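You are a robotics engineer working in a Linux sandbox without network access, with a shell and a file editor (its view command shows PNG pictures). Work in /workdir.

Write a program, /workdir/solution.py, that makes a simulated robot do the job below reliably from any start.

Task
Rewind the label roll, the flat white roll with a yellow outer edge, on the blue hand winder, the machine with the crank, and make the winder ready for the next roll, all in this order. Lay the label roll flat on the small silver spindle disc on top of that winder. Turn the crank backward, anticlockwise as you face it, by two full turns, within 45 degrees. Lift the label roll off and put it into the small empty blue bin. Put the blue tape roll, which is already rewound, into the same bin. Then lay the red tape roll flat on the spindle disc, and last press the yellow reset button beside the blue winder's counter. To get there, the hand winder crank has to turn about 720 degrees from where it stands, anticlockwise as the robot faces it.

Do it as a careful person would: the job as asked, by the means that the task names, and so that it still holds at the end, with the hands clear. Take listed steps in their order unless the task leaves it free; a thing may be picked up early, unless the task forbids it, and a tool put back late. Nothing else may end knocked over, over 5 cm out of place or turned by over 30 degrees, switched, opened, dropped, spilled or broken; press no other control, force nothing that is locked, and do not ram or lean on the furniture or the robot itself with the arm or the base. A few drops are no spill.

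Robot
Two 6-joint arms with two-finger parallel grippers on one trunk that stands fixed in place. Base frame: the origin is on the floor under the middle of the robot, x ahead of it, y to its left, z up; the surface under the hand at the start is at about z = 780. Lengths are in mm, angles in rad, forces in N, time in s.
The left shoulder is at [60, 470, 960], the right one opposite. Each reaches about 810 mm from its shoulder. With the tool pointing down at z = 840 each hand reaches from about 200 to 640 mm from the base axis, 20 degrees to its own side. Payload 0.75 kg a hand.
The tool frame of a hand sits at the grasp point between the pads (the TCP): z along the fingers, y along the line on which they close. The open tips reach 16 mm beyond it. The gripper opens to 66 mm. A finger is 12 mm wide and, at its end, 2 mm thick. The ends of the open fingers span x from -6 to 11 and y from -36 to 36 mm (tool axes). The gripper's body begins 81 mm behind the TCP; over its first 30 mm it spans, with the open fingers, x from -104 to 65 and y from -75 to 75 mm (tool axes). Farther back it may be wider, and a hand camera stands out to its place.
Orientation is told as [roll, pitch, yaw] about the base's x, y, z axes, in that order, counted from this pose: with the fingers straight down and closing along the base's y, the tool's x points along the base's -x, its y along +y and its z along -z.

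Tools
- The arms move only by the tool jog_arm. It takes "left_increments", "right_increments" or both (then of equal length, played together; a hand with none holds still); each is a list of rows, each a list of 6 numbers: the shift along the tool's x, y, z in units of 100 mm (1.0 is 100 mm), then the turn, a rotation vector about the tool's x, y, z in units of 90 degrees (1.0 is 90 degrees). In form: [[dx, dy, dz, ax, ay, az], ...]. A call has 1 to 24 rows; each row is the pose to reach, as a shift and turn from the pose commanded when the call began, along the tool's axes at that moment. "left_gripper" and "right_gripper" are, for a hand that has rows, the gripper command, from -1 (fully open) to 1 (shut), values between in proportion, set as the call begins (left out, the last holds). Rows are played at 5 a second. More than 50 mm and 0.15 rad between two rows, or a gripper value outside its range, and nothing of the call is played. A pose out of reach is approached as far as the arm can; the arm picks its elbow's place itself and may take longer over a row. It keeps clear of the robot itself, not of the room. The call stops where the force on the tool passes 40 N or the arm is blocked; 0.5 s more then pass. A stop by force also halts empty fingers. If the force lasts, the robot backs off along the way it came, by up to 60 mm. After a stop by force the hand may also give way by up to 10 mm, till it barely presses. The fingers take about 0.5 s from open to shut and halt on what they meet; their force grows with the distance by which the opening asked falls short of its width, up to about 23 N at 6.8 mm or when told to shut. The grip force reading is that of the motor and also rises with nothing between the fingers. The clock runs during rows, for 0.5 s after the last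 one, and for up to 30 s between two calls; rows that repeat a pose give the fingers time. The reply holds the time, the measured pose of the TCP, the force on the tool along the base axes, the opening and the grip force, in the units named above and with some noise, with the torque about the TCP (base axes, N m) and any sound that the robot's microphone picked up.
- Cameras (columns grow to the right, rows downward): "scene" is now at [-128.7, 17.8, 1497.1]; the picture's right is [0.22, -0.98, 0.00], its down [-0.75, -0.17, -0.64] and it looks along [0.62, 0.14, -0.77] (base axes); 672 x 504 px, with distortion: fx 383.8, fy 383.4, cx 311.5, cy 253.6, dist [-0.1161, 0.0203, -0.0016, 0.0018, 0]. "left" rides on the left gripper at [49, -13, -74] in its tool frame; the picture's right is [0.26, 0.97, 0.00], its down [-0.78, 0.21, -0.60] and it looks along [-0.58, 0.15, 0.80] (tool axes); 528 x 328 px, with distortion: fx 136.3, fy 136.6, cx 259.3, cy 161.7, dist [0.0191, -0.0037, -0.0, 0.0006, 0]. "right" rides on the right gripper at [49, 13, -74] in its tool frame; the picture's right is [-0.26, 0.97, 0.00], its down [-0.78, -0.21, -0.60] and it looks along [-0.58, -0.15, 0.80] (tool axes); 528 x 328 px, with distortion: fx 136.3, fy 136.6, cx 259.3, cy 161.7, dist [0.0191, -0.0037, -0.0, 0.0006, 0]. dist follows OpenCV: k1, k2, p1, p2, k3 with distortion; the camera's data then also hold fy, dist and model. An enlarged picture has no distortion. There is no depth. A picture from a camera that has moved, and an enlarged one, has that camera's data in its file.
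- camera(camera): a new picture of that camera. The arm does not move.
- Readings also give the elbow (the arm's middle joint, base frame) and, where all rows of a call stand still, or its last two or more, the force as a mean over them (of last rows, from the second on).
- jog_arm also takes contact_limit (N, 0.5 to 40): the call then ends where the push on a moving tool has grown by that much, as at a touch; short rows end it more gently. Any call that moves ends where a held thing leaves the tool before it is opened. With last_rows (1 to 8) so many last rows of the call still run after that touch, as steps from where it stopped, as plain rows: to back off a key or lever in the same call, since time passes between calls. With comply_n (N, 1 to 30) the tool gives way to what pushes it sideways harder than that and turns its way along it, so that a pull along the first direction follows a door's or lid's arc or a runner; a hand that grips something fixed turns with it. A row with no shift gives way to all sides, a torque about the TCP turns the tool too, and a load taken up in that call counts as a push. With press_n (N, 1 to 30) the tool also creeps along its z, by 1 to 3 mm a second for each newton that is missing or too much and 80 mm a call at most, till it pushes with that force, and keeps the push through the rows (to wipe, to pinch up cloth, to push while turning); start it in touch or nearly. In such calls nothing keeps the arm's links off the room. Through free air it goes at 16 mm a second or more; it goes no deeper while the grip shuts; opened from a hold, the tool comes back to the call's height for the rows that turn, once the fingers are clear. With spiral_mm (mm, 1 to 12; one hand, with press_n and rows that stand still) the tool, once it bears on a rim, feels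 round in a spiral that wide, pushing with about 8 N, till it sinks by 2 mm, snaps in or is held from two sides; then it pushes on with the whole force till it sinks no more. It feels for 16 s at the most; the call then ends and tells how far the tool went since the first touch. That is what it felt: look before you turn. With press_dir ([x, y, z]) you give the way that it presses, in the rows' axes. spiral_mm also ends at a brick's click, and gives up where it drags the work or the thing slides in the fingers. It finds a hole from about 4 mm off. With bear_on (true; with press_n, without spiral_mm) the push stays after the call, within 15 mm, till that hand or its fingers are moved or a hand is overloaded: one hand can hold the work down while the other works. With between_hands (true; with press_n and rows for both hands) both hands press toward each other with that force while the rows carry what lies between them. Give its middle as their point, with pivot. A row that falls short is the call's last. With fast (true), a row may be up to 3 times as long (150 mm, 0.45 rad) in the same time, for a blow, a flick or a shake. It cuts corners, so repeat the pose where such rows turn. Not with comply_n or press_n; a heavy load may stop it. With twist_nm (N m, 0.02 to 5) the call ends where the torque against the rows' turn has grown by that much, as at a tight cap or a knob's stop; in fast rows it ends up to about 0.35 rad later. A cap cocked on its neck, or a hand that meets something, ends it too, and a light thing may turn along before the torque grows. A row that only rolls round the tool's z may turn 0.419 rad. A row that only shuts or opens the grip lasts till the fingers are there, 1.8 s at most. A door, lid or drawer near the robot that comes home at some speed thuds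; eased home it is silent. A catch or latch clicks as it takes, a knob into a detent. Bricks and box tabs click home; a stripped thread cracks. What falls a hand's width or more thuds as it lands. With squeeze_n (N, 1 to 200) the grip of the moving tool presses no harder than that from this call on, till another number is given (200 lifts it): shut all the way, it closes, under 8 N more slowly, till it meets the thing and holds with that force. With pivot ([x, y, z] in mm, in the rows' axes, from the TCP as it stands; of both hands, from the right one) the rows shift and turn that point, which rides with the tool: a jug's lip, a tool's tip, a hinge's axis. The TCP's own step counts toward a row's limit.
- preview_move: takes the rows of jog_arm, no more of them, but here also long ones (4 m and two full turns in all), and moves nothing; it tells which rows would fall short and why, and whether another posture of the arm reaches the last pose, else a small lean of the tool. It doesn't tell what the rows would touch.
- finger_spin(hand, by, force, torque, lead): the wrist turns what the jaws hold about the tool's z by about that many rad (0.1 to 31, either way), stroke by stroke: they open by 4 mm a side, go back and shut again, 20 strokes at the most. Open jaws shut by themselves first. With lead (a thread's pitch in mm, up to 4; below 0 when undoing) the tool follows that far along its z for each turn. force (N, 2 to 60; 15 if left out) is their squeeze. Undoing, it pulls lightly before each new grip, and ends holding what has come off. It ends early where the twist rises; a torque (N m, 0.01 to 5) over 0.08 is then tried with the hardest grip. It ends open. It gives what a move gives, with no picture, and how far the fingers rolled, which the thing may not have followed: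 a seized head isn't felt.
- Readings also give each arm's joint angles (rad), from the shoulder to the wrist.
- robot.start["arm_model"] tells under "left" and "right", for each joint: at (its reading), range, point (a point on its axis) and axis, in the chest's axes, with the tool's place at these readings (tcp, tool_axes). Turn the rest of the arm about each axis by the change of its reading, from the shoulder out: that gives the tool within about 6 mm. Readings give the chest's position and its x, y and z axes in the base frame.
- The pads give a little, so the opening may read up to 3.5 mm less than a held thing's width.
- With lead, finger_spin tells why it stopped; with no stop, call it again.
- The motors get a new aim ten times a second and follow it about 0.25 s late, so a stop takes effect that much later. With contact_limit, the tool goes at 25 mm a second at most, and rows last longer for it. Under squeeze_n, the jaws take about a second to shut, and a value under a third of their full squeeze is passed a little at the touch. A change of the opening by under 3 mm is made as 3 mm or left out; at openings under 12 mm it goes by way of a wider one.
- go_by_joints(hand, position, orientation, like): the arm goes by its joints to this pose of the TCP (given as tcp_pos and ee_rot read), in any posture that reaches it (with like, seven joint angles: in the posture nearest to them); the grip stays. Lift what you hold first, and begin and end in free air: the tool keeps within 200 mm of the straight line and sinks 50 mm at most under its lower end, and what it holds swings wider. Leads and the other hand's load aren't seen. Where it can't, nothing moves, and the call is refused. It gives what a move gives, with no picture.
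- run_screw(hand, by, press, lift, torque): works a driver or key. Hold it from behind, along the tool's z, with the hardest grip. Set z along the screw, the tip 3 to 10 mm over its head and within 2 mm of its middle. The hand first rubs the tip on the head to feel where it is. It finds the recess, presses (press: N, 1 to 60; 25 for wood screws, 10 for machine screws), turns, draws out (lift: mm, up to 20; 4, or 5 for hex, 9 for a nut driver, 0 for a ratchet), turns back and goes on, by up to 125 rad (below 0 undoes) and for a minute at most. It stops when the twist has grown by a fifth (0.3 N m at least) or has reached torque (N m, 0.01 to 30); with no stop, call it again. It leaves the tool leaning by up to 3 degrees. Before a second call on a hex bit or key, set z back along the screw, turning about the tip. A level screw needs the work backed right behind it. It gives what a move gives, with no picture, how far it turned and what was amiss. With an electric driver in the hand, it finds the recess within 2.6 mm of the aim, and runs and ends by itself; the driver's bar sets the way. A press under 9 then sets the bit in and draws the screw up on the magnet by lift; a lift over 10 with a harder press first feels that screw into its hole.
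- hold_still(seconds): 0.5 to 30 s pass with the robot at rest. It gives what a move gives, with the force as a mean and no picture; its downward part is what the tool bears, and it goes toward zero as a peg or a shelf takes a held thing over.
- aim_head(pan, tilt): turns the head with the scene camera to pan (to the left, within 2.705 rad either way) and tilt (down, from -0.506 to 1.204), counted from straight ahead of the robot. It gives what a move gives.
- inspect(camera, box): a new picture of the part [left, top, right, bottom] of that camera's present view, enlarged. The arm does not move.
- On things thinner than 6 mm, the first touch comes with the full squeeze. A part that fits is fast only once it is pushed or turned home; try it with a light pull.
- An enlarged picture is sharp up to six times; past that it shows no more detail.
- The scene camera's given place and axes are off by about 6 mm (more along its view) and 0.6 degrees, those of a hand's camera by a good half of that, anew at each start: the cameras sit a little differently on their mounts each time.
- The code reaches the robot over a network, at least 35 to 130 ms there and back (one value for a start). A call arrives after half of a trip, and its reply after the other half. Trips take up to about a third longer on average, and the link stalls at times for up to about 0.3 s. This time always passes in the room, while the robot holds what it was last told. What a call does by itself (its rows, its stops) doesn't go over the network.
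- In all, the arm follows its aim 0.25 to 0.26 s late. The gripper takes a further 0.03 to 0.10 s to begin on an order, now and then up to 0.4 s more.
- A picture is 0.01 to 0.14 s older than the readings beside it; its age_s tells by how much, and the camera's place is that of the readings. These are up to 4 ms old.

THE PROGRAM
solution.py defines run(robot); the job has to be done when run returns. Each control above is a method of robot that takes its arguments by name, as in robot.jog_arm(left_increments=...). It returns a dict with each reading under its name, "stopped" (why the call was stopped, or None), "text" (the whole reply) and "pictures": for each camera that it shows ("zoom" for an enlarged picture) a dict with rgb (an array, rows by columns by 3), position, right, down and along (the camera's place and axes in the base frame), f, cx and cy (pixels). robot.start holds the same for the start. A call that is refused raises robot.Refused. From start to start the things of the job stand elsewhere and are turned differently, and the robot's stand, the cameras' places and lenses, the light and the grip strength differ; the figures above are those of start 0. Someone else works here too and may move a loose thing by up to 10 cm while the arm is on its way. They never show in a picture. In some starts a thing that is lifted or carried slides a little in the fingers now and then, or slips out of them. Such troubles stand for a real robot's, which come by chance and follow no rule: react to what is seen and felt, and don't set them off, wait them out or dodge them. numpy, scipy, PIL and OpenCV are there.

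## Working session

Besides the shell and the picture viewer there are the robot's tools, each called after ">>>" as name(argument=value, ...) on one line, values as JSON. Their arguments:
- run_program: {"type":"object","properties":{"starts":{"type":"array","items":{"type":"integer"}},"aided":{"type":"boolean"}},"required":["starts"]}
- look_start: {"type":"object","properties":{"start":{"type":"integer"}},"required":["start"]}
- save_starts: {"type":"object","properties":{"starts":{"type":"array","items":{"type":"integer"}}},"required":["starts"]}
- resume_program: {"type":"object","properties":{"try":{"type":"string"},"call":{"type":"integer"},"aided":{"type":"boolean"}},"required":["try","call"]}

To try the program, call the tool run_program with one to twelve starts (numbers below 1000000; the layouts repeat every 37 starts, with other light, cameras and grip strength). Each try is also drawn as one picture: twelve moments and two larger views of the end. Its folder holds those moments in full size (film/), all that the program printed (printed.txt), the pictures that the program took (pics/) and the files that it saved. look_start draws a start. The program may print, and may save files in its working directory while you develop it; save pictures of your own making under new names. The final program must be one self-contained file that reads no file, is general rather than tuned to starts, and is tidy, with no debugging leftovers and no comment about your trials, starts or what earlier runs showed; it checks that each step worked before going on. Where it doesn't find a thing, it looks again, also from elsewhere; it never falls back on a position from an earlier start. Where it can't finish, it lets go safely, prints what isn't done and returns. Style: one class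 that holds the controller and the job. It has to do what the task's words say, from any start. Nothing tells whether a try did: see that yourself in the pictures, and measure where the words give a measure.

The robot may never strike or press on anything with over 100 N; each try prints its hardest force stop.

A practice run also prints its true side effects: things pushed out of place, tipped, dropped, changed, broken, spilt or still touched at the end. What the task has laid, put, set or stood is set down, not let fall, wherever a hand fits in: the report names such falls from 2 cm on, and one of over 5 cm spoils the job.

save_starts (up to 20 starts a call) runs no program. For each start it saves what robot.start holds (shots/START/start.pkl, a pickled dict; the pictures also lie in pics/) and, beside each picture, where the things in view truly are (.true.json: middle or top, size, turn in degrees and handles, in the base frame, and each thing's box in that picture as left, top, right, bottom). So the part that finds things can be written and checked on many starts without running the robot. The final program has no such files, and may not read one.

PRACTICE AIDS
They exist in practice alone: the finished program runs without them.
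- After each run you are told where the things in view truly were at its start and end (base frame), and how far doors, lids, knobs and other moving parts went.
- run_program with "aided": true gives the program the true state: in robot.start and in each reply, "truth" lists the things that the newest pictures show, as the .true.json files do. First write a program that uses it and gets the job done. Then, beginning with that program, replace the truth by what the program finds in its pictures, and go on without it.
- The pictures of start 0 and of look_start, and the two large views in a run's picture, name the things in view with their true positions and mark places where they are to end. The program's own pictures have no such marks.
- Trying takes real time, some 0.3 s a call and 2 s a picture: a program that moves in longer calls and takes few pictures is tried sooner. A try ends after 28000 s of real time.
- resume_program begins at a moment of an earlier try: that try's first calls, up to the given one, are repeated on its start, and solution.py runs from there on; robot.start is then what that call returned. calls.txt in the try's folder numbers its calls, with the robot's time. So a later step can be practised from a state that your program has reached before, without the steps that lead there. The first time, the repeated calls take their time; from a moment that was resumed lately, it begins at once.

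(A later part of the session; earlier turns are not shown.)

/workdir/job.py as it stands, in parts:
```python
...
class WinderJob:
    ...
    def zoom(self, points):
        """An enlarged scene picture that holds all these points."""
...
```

```bash
cd /workdir && grep -n -B12 -A16 "too short" runs/023_start145/log.txt | cut -c1-200; echo; tail -32 runs/023_start143/log.txt | cut -c1-150; echo; grep -n -A16 "gap l 0 -> 0" runs/023_start139/log.txt | tail -18 | cut -c1-120
```

```text
238-c213 t313   find_roll #35 red tape roll [626 -90 789][1 1 0] 0.87 ['[0.87 0.94]', '[0.86 0.94]', '[0.30 0.13]']
239-c213 t313  bring blue tape roll bin
240-c213 t313   destinations #35 bin[390 -27]0+1/1
241-c213 t313   pick blue tape roll
242-c214 t319    gap l 36 -> 36.0
243-c215 t323    travel l [529 108 864] err [-0.7 1.3 -1.9] tilt 22 q [-0.71 0.71 1.21 0.16 0.85 -0.47] r530 trim [-2 1 -4 5 3 -4]
244-c216 t323    find_roll #36 blue tape roll [538 138 789][-0 -1 -20] 0.77 ['[0.77 0.92]', '[0.77 0.92]', '[0.41 0.77]']
245-c216 t323    corr l [2.3 -2.4 1.0] [-0.2 0.9 -0.0] shift [1.1 6.9 -1.2] tw [0.1 1.8 1.0]
246-c217 t324    move l [529 107 831] err [0.6 -1.0 0.1] 0.3d n 1 F [3 -2 5]
247-c218 t325    move l [529 107 831] err [-0.4 -0.7 -1.6] 0.3d n 1 F [12 -10 -5]
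248-c219 t325    find_roll #37 blue tape roll [535 167 811][1 37 2] 0.73 ['[0.73 0.44]', '[0.72 0.45]', '[0.19 0.65]']
249-c219 t325    corr l [2.1 -17.9 -21.0] [0.0 0.0 0.0] shift [3.2 -11.0 -22.2] tw [0.1 1.8 1.0]
250:c219 t325    pick #37 EXC Retry('the left arm is too short for this way') ['[0.15 0.65]', '[0.17 0.64]', '[0.19 0.65]', '[0.22 0.38]', '[0.72 0.45]', '[0.73 0.44]']
251:c219 t325   bring #37 EXC Retry('the left arm is too short for this way') ['[0.15 0.65]', '[0.17 0.64]', '[0.19 0.65]', '[0.22 0.38]', '[0.72 0.45]', '[0.73 0.44]']
252-c219 t325  withdraw 
253-c220 t327   gap l 36 -> 36.0
254-c221 t329   move l [521 92 848] err [-0.3 0.6 -4.3] 0.4d n 1 F [17 -14 -6]
255-c221 t329  bring blue tape roll bin
256-c222 t333   travel l [320 500 1000] err [-1.2 -1.3 6.7] tilt 15 q [0.16 -0.54 2.21 -0.01 1.15 0.05] r325 trim [4 5 1 1 1 1]
257-c224 t334   find_bin #38 [370 -63 780][0 0 90] ['[0.63 0.95]', '[0.48 0.81]', '[0.47 0.80]']
258-c224 t334   find_roll #38 label roll [355 -110 798][1 1 -0] 0.81 ['[0.81 0.98]', '[0.81 0.98]', '[0.43 0.26]']
259-c224 t334   find_roll #38 blue tape roll [507 40 790][0 0 -0] 0.67 ['[0.70 0.86]', '[0.68 0.86]', '[0.68 0.86]']
260-c224 t334   find_roll #38 red tape roll [626 -90 789][1 1 0] 0.87 ['[0.87 0.94]', '[0.86 0.94]', '[0.31 0.13]']
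261-c224 t334   destinations #38 bin[390 -26]0+1/2
262-c224 t334   pick blue tape roll
263-c225 t340    gap l 36 -> 36.0
264-c226 t345    travel l [479 34 864] err [-0.8 2.7 -0.6] tilt 22 q [-0.71 0.72 1.13 -0.31 0.99 0.80] r541 trim [-1 4 -8 -1 2 -4]
265-c227 t345    find_roll #39 blue tape roll [516 26 775][0 0 -0] 0.76 ['[0.76 1.00]', '[0.74 1.00]', '[0.03 0.17]']
266-c227 t345    corr l [-8.6 13.9 14.9] [-0.0 0.1 0.0] shift [-5.4 6.4 -2.4] tw [0.2 1.8 1.0]
267-c228 t347    move l [478 34 832] err [0.3 -0.9 -0.8] 0.1d n 1 F [-16 16 3]

c375 t580  bring label roll bin
c375 t580  bring blue tape roll bin
c375 t580  bring red tape roll disc
c375 t580  press_reset 
c376 t586   gap l 66 -> 66.0
c377 t590   travel l [476 122 896] err [0.6 1.5 -1.1] tilt 55 q [-1.00 0.69 1.38 1.08 1.14 -1.82] r504 trim [-2 1 -2 4 3 -1]
c378 t590   corr l [-5.6 6.8 -9.5] [1.1 1.3 1.2] shift [-11.5 22.2 -10.9] tw [-0.3 1.3 -2.7]
c378 t590   sight_well #68 [0.79 0.81 0.81 0.82]
c379 t594   move l [511 121 866] err [-0.6 -0.4 -1.9] 0.3d n 1 F [-13 17 4]
c380 t594   corr l [1.8 -1.3 0.6] [0.1 -0.7 0.2] shift [-9.6 21.0 -10.3] tw [-0.4 0.6 -2.9]
c380 t594   sight_well #69 [0.81 0.81 0.81 0.82]
c381 t596   gap l 0 -> 0.0
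c383 t598   move l [528 121 866] err [0.5 -1.5 -0.1] 0.4d n 2 F [11 -14 -7]
c384 t599   move l [531 121 866] err [-0.7 0.7 0.7] 0.2d n 1 F [-14 19 2]
c385 t599   move l [533 121 866] err [-0.0 0.4 0.5] 0.2d n 1 F [-15 18 4]
c386 t600   move l [536 121 866] err [-1.0 0.3 0.3] 0.3d n 1 F [-16 18 3]
c387 t601   move l [538 121 866] err [-0.3 -0.2 0.2] 0.2d n 1 F [-16 18 3]
c388 t602   move l [541 121 866] err [-1.5 -0.3 0.1] 0.3d n 1 F [-18 19 3]
c389 t602   REPLY jog_arm ['heard: click'] 
c389 t603   move l [543 121 866] err [-0.8 -0.8 0.5] 0.3d n 1 F [-9 7 4]
c390 t603   move l [546 121 866] err [-2.8 -1.0 0.7] 0.4d n 1 F [-18 17 4]
c391 t604   push #69 got 14.7 of 23 truth {}
c392 t606   move l [486 121 866] err [0.2 -2.0 -1.1] 0.4d n 1 F [13 -18 -6]
c392 t606  bring label roll bin
c393 t611   travel l [320 500 1000] err [-2.5 1.4 6.7] tilt 15 q [0.02 -0.49 2.21 0.02 1.13 -0.03] r325 trim [0 6 5 2 -1 -3]
c395 t612   find_bin #70 [364 -71 780][-0 0 -113] ['[0.68 0.88]', '[0.45 0.82]', '[0.43 0.84]']
c395 t612   find_roll #70 label roll [396 -33 798][0 1 0] 0.85 ['[0.85 0.30]', '[0.83 0.30]', '[0.44 0.12]']
c395 t612   find_roll #70 blue tape roll [336 -93 794][0 0 -0] 0.71 ['[0.71 0.81]', '[0.71 0.78]', '[0.78 0.17]']
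c395 t612   find_roll #70 red tape roll [681 350 954][0 1 -0] 0.79 ['[0.79 0.99]', '[0.79 0.99]', '[0.36 0.03]']
c395 t612  bring blue tape roll bin
c395 t612  bring red tape roll disc
c395 t612  end cpu 145.53866194

463:c378 t563   gap l 0 -> 0.0
464-c379 t564   move l [526 115 866] err [0.5 0.4 -0.7] 0.3d n 1 F [-14 17 3]
465-c380 t564   move l [528 114 866] err [0.0 -0.3 -1.4] 0.2d n 1 F [-13 14 4]
466-c381 t565   move l [531 114 866] err [0.7 0.3 -1.5] 0.3d n 1 F [-15 15 3]
467-c382 t566   move l [533 114 866] err [-0.2 -0.4 -2.0] 0.2d n 1 F [-13 15 3]
468-c383 t567   move l [536 114 866] err [-0.6 -0.3 -2.1] 0.2d n 1 F [-16 18 3]
469-c384 t568   move l [538 114 866] err [-0.9 -0.2 -2.0] 0.3d n 1 F [-17 18 2]
470-c385 t568   REPLY jog_arm ['heard: click'] 
471-c385 t568   move l [541 114 866] err [-1.1 -0.5 -2.1] 0.4d n 1 F [-17 18 4]
472-c386 t569   move l [543 114 866] err [-2.7 -0.8 -2.1] 0.4d n 1 F [-18 16 4]
473-c387 t570   push #64 got 14.8 of 23 truth {}
474-c388 t572   move l [484 115 866] err [0.3 -1.4 -2.3] 0.5d n 1 F [12 -16 -8]
475-c388 t572  bring label roll bin
476-c389 t576   travel l [320 500 1000] err [-1.9 1.7 4.7] tilt 15 q [0.11 -0.39 2.18 0.04 1.17 0.01] r333 trim [0 8 0 4
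477-c391 t577   find_bin #65 [363 -94 780][-0 0 -103] ['[0.69 0.94]', '[0.49 0.95]', '[0.49 0.94]']
478-c391 t577   find_roll #65 label roll [387 -51 798][1 0 -1] 0.81 ['[0.81 0.42]', '[0.80 0.42]', '[0.48 0.11]']
479-c391 t577   find_roll #65 blue tape roll [340 -124 794][0 -0 -0] 0.78 ['[0.78 0.92]', '[0.76 0.93]', '[0.25 0.54]']
```

View /workdir/v/ends_023.png

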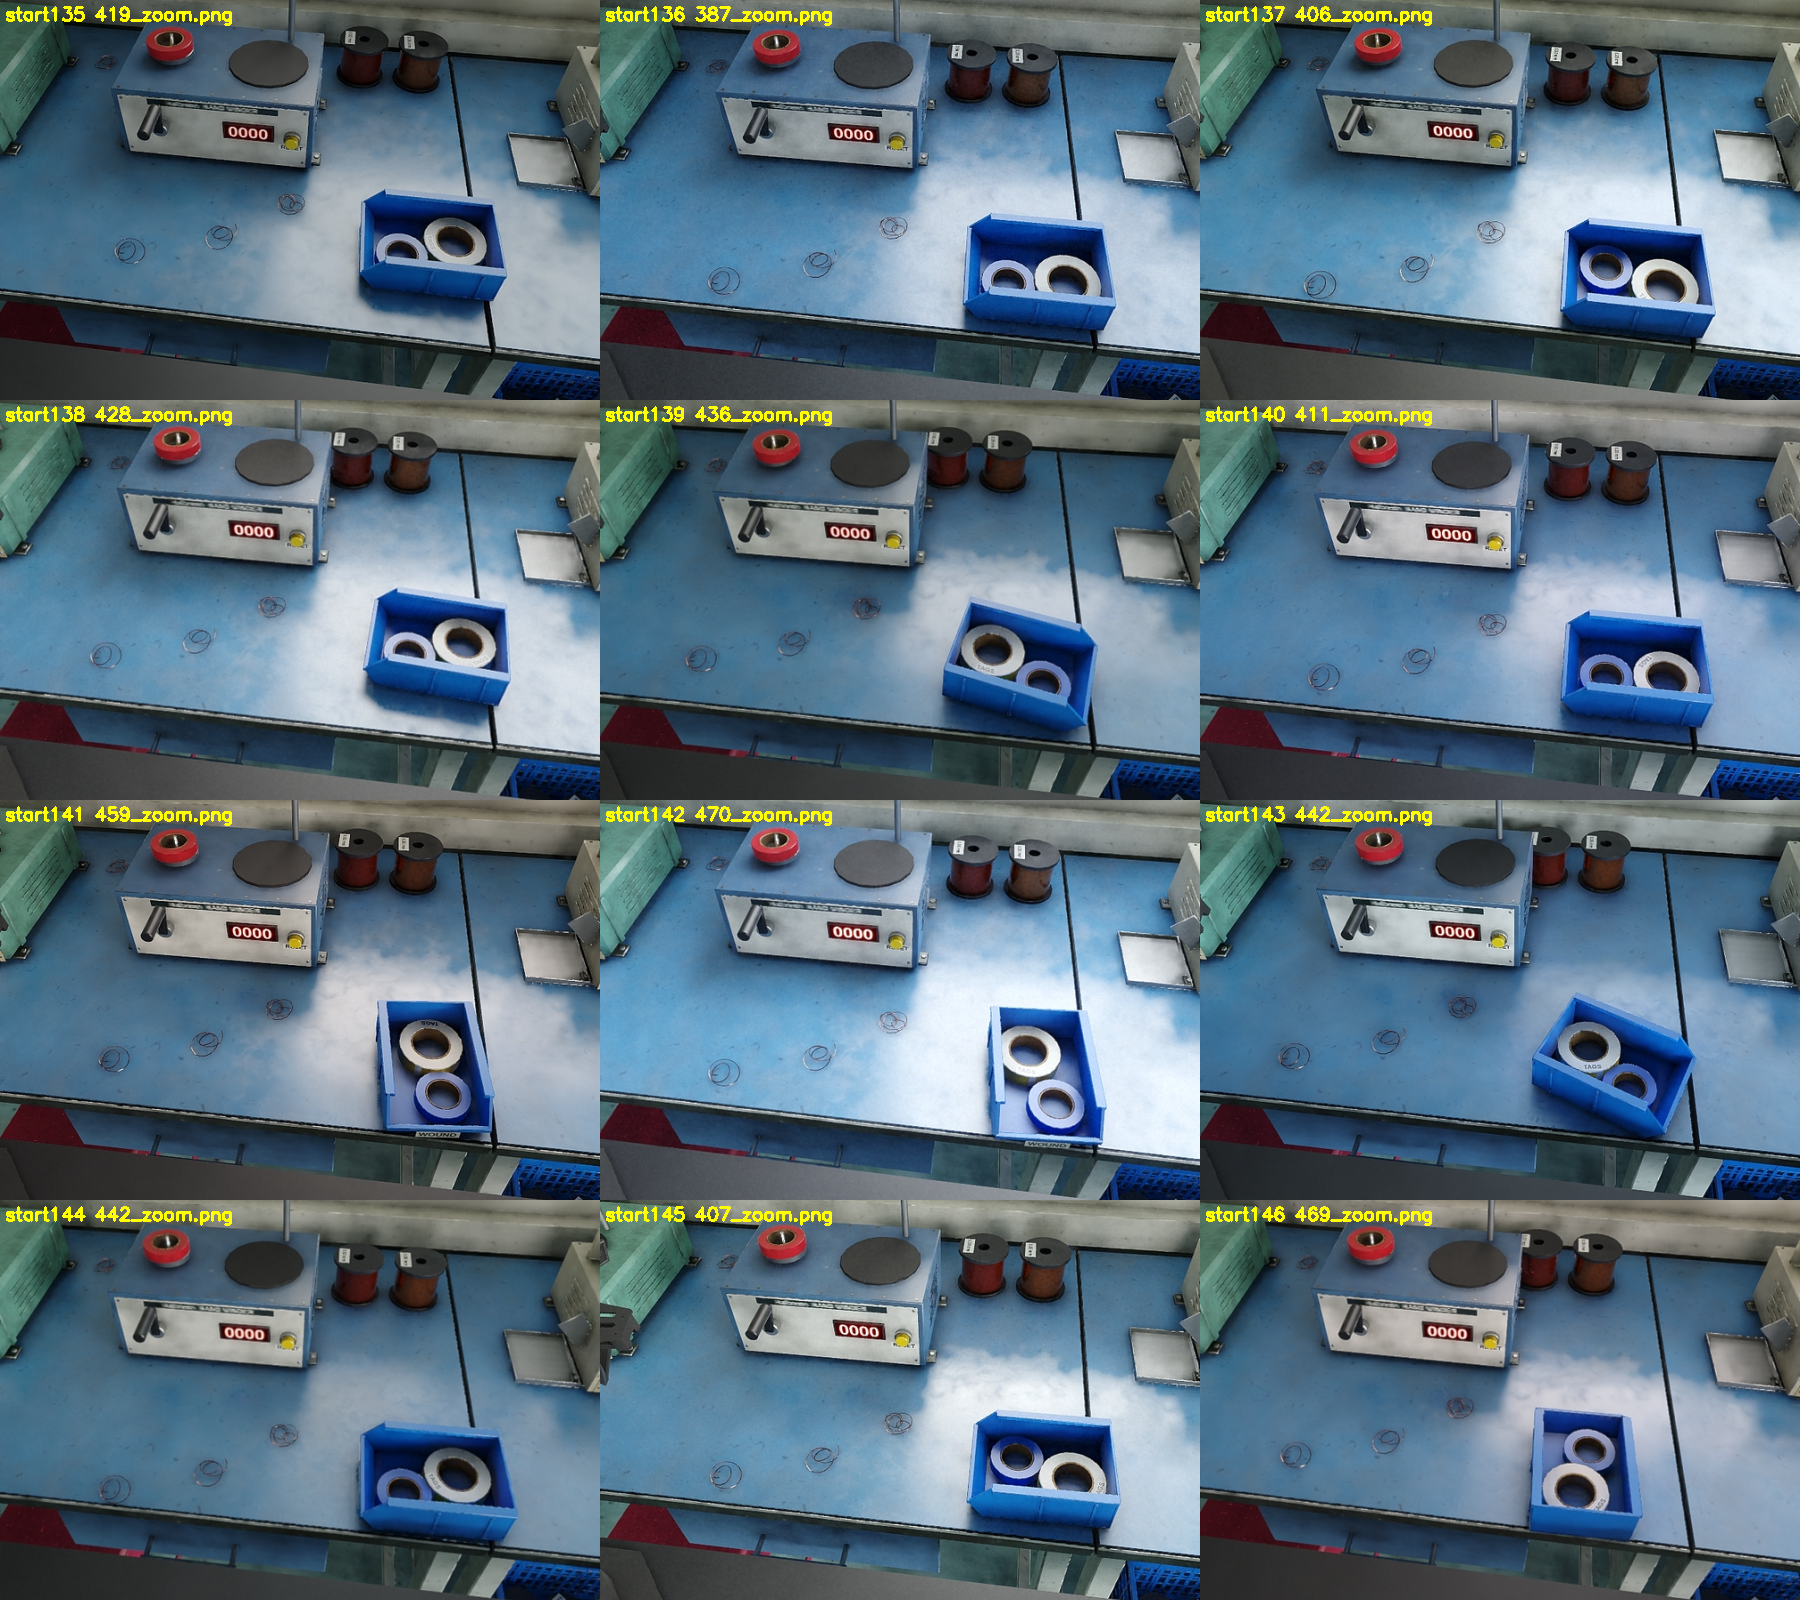

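```bash
cd /workdir && sed -n 246,273p runs/023_start143/log.txt | cut -c1-210; echo ...; sed -n 288,300p runs/023_start143/log.txt | cut -c1-250;  echo ...; sed -n 311,320p runs/023_start143/log.txt | cut -c1-250; echo ...; sed -n 337,350p runs/023_start143/log.txt | cut -c1-250; python3 - <<'E'
import cv2,numpy as np,glob
a=cv2.imread('runs/023_start145/ov/036.jpg'); b=cv2.imread('runs/023_start145/ov/037.jpg')
z=sorted(glob.glob('runs/023_start143/pics/*zoom.png'))
c=np.hstack([cv2.resize(cv2.imread(f)[40:260,60:420],(1056,645)) for f in z[-2:]])
cv2.imwrite('v/x.png',cv2.resize(np.vstack([np.hstack([a,b]),c]),None,fx=.7,fy=.7,interpolation=cv2.INTER_AREA))
E
```

```text
c210 t325    gap l 36 -> 35.4
c211 t330    travel l [546 56 863] err [-1.5 1.5 -2.3] tilt 37 q [-0.81 0.84 1.06 0.51 0.73 -0.73] r550 trim [0 -1 -0 1 -5 0]
c212 t330    find_roll #37 blue tape roll [532 25 794][-0 -1 0] 0.75 ['[0.75 0.98]', '[0.74 0.98]', '[0.21 0.92]']
c212 t330    corr l [4.2 3.5 -4.2] [0.8 1.8 0.0] shift [-4.0 18.8 -0.3] tw [2.9 2.8 -2.6]
c216 t334    move l [545 57 831] err [1.2 0.9 -1.6] 0.3d n 4 F [4 -4 -7]
c217 t335    move l [545 57 831] err [0.4 -0.4 0.8] 0.3d n 1 F [3 -2 -9]
c218 t335    find_roll #38 blue tape roll [534 29 790][-1 1 -0] 0.73 ['[0.73 0.98]', '[0.72 0.98]', '[0.02 0.47]']
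c218 t335    corr l [0.7 -1.0 -0.1] [1.3 0.1 -0.0] shift [-3.3 17.8 -0.4] tw [2.1 3.3 -1.8]
c219 t336    move l [545 57 831] err [1.4 -0.1 1.0] 0.3d n 1 F [17 -21 -7]
c221 t338    move l [545 57 803] err [-1.3 1.0 -1.1] 0.5d n 2 F [-13 14 4]
c222 t339    gap l 0 -> 14.3
c223 t341    move l [545 57 853] err [-1.0 1.0 -5.4] 0.7d n 1 F [-2 3 -9]
c223 t341   put 
c224 t341    load #39 [0.75 0.99] d [1.4 -2.2 2.5] [1.4 -1.1 -0.0] grip [-1.2 32.2 10.7] gap 14.3
c224 t341    vantage #39 [-60 60 0]
c225 t348    travel l [317 -46 894] err [-0.2 2.3 4.7] tilt 32 q [-1.02 0.57 1.41 -0.48 0.66 0.87] r498 trim [0 -2 -7 2 -1 -3]
c226 t348    load #40 [0.57 0.87] d [2.6 -1.7 -0.0] [-1.8 -1.6 0.1] grip [-3.4 33.5 11.9] gap 13.9
c226 t348    corr l [0.3 -3.1 3.9] [-5.5 -2.2 1.8] shift [-3.0 14.7 3.6] tw [-0.8 -2.2 -2.1]
c226 t348    sight_well #40 [0.21 0.52 0.50 0.49 0.55 0.72 0.62]
c227 t353    move l [376 -100 895] err [2.5 2.2 -0.4] 0.4d n 1 F [-20 30 -3]
c228 t354    move l [378 -104 884] err [-0.9 -0.8 -0.9] 0.1d n 1 F [-20 31 -3]
c229 t354    load #41 [0.61 0.85] d [1.5 -1.0 -1.4] [0.3 -1.6 0.0] grip [-4.5 34.6 13.2] gap 13.9
c229 t354    corr l [0.4 -0.2 0.5] [0.0 0.1 -0.0] shift [-2.6 14.5 4.0] tw [-0.7 -2.1 -2.1]
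c229 t354    still_there #41 [0.37]
c230 t355    move l [379 -103 885] err [0.1 -0.5 -1.0] 0.3d n 1 F [-19 27 -3]
c231 t356    move l [379 -103 879] err [0.6 -0.2 -0.6] 0.3d n 1 F [5 -8 4]
c232 t357    move l [379 -103 873] err [0.4 0.9 -4.8] 0.5d n 1 F [-16 24 -1]
c233 t358    move l [379 -103 867] err [0.5 -1.2 0.1] 0.2d n 1 F [9 -14 -3]
...
c244 t372   find_roll #42 label roll [395 -38 798][1 1 0] 0.89 ['[0.89 0.62]', '[0.88 0.61]', '[0.51 0.14]']
c244 t372   find_roll #42 red tape roll [594 -111 789][1 1 0] 0.89 ['[0.89 0.94]', '[0.89 0.93]', '[0.44 0.17]']
c244 t372   destinations #42 bin[330 -100]0+16/1 bench[357 144]20+0/2 bench[556 12]26+5/3 bench[486 72]23+0/40 bench[396 103]24+0/6 bench[656 1]271+242/38 bench[606 11]93+16/8 bench[436 73]26+0/15 bench[525 -38]18+9/1 bench[357 193]27+0/6 bench[484 -
c244 t372   put 
c245 t372    load #43 [0.80 0.98] d [-1.0 2.0 -1.8] [1.5 -1.8 -0.0] grip [-3.1 32.9 14.3] gap 13.9
c245 t372    vantage #43 [-30 90 0]
c246 t384    travel l [348 -17 900] err [-0.8 1.8 6.0] tilt 42 q [-0.87 0.59 1.40 -0.73 0.84 1.32] r500 trim [-3 10 -10 26 7 -29]
c247 t384    load #44 [0.58 0.99] d [4.1 -1.3 2.4] [1.4 -3.5 0.1] grip [-6.4 34.5 11.4] gap 13.9
c247 t384    corr l [-0.7 -0.3 3.7] [-1.0 -0.5 0.7] shift [-3.2 14.2 7.7] tw [-1.7 -3.1 -2.2]
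c247 t384    sight_well #44 [0.37 0.19 0.28 0.66 0.67 0.67 0.62]
c248 t389    move l [376 -98 897] err [3.5 -0.8 3.0] 1.6d n 1 F [-21 29 -2]
c249 t390    move l [380 -104 886] err [1.8 0.9 0.6] 0.9d n 1 F [-21 27 -1]
c250 t390    load #45 [0.58 1.00] d [-0.7 -0.4 -0.9] [-2.5 0.0 -0.0] grip [-5.6 34.4 13.8] gap 13.9
...
c254 t397  bring blue tape roll bin
c256 t404   travel l [387 490 885] err [0.4 -1.3 1.2] tilt 30 q [-0.10 -0.09 2.45 0.53 0.38 -0.88] r260 trim [-3 4 -5 6 12 3]
c257 t404   find_bin #47 [364 -71 780][-0 0 -113] ['[0.69 0.86]', '[0.43 0.87]', '[0.43 0.86]']
c257 t404   find_roll #47 label roll [395 -38 798][1 1 -0] 0.88 ['[0.88 0.61]', '[0.89 0.60]', '[0.51 0.15]']
c257 t404   find_roll #47 red tape roll [594 -111 789][1 1 0] 0.89 ['[0.89 0.93]', '[0.89 0.92]', '[0.46 0.16]']
c257 t404   destinations #47 bin[330 -100]0+14/1 bench[357 144]21+0/2 bench[556 12]27+6/3 bench[486 72]21+0/42 bench[396 103]23+0/6 bench[656 1]272+250/38 bench[606 11]93+17/9 bench[436 73]25+0/16 bench[525 -28]21+10/1 bench[357 193]25+0/7 bench[484 
c257 t404   put 
c258 t404    load #48 [0.74 0.98] d [-0.6 2.8 -1.5] [0.3 2.0 -0.0] grip [-6.0 31.7 16.0] gap 13.9
c258 t404    vantage #48 [-30 60 0]
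c260 t419    travel l [349 -41 898] err [-1.8 -0.2 5.2] tilt 37 q [-0.93 0.67 1.23 -0.56 0.88 1.17] r526 trim [-1 9 -3 1 7 1]
...
c272 t440   travel l [411 494 886] err [-3.9 0.1 -0.7] tilt 25 q [0.13 -0.03 2.34 -0.42 0.48 0.86] r290 trim [-11 5 -2 40 5 -40]
c273 t440   find_bin #52 [364 -71 780][-0 0 -113] ['[0.69 0.87]', '[0.43 0.90]', '[0.43 0.89]']
c273 t440   find_roll #52 label roll [395 -38 798][1 1 -0] 0.89 ['[0.89 0.61]', '[0.88 0.61]', '[0.52 0.14]']
c273 t440   find_roll #52 red tape roll [594 -111 789][1 2 0] 0.88 ['[0.88 0.94]', '[0.89 0.93]', '[0.48 0.17]']
c273 t440   destinations #52 bin[330 -100]0+15/2 bench[357 144]20+0/3 bench[556 12]27+7/4 bench[486 72]22+0/41 bench[396 103]23+0/7 bench[656 1]272+241/38 bench[606 11]93+18/9 bench[436 73]25+0/17 bench[525 -38]20+10/2 bench[357 193]26+0/7 bench[484 
c273 t440   put 
c274 t440    load #53 [0.78 1.00] d [-0.7 0.1 -2.9] [0.1 -1.5 0.0] grip [-5.2 34.3 18.9] gap 13.3
c274 t440    vantage #53 [-90 60 0]
c275 t451    travel l [289 -38 904] err [-1.3 -1.8 8.3] tilt 34 q [-1.09 0.51 1.47 -0.33 0.67 0.74] r488 trim [-5 13 -3 20 9 -22]
c276 t451    load #54 [0.55 0.96] d [2.6 -1.2 1.3] [-0.7 0.1 0.0] grip [-7.7 35.2 18.1] gap 13.3
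c276 t451    corr l [-3.3 -1.1 -2.2] [0.3 -0.1 0.7] shift [-4.0 14.8 6.9] tw [0.3 -2.2 -3.5]
c276 t451    sight_well #54 [0.54 0.50 0.32 0.70 0.71 0.71 0.69]
c277 t456    move l [380 -96 903] err [2.0 0.7 2.1] 0.9d n 1 F [-19 27 -3]
c279 t457    move l [380 -96 892] err [-0.1 -0.0 0.0] 0.3d n 2 F [-1 -1 4]
```

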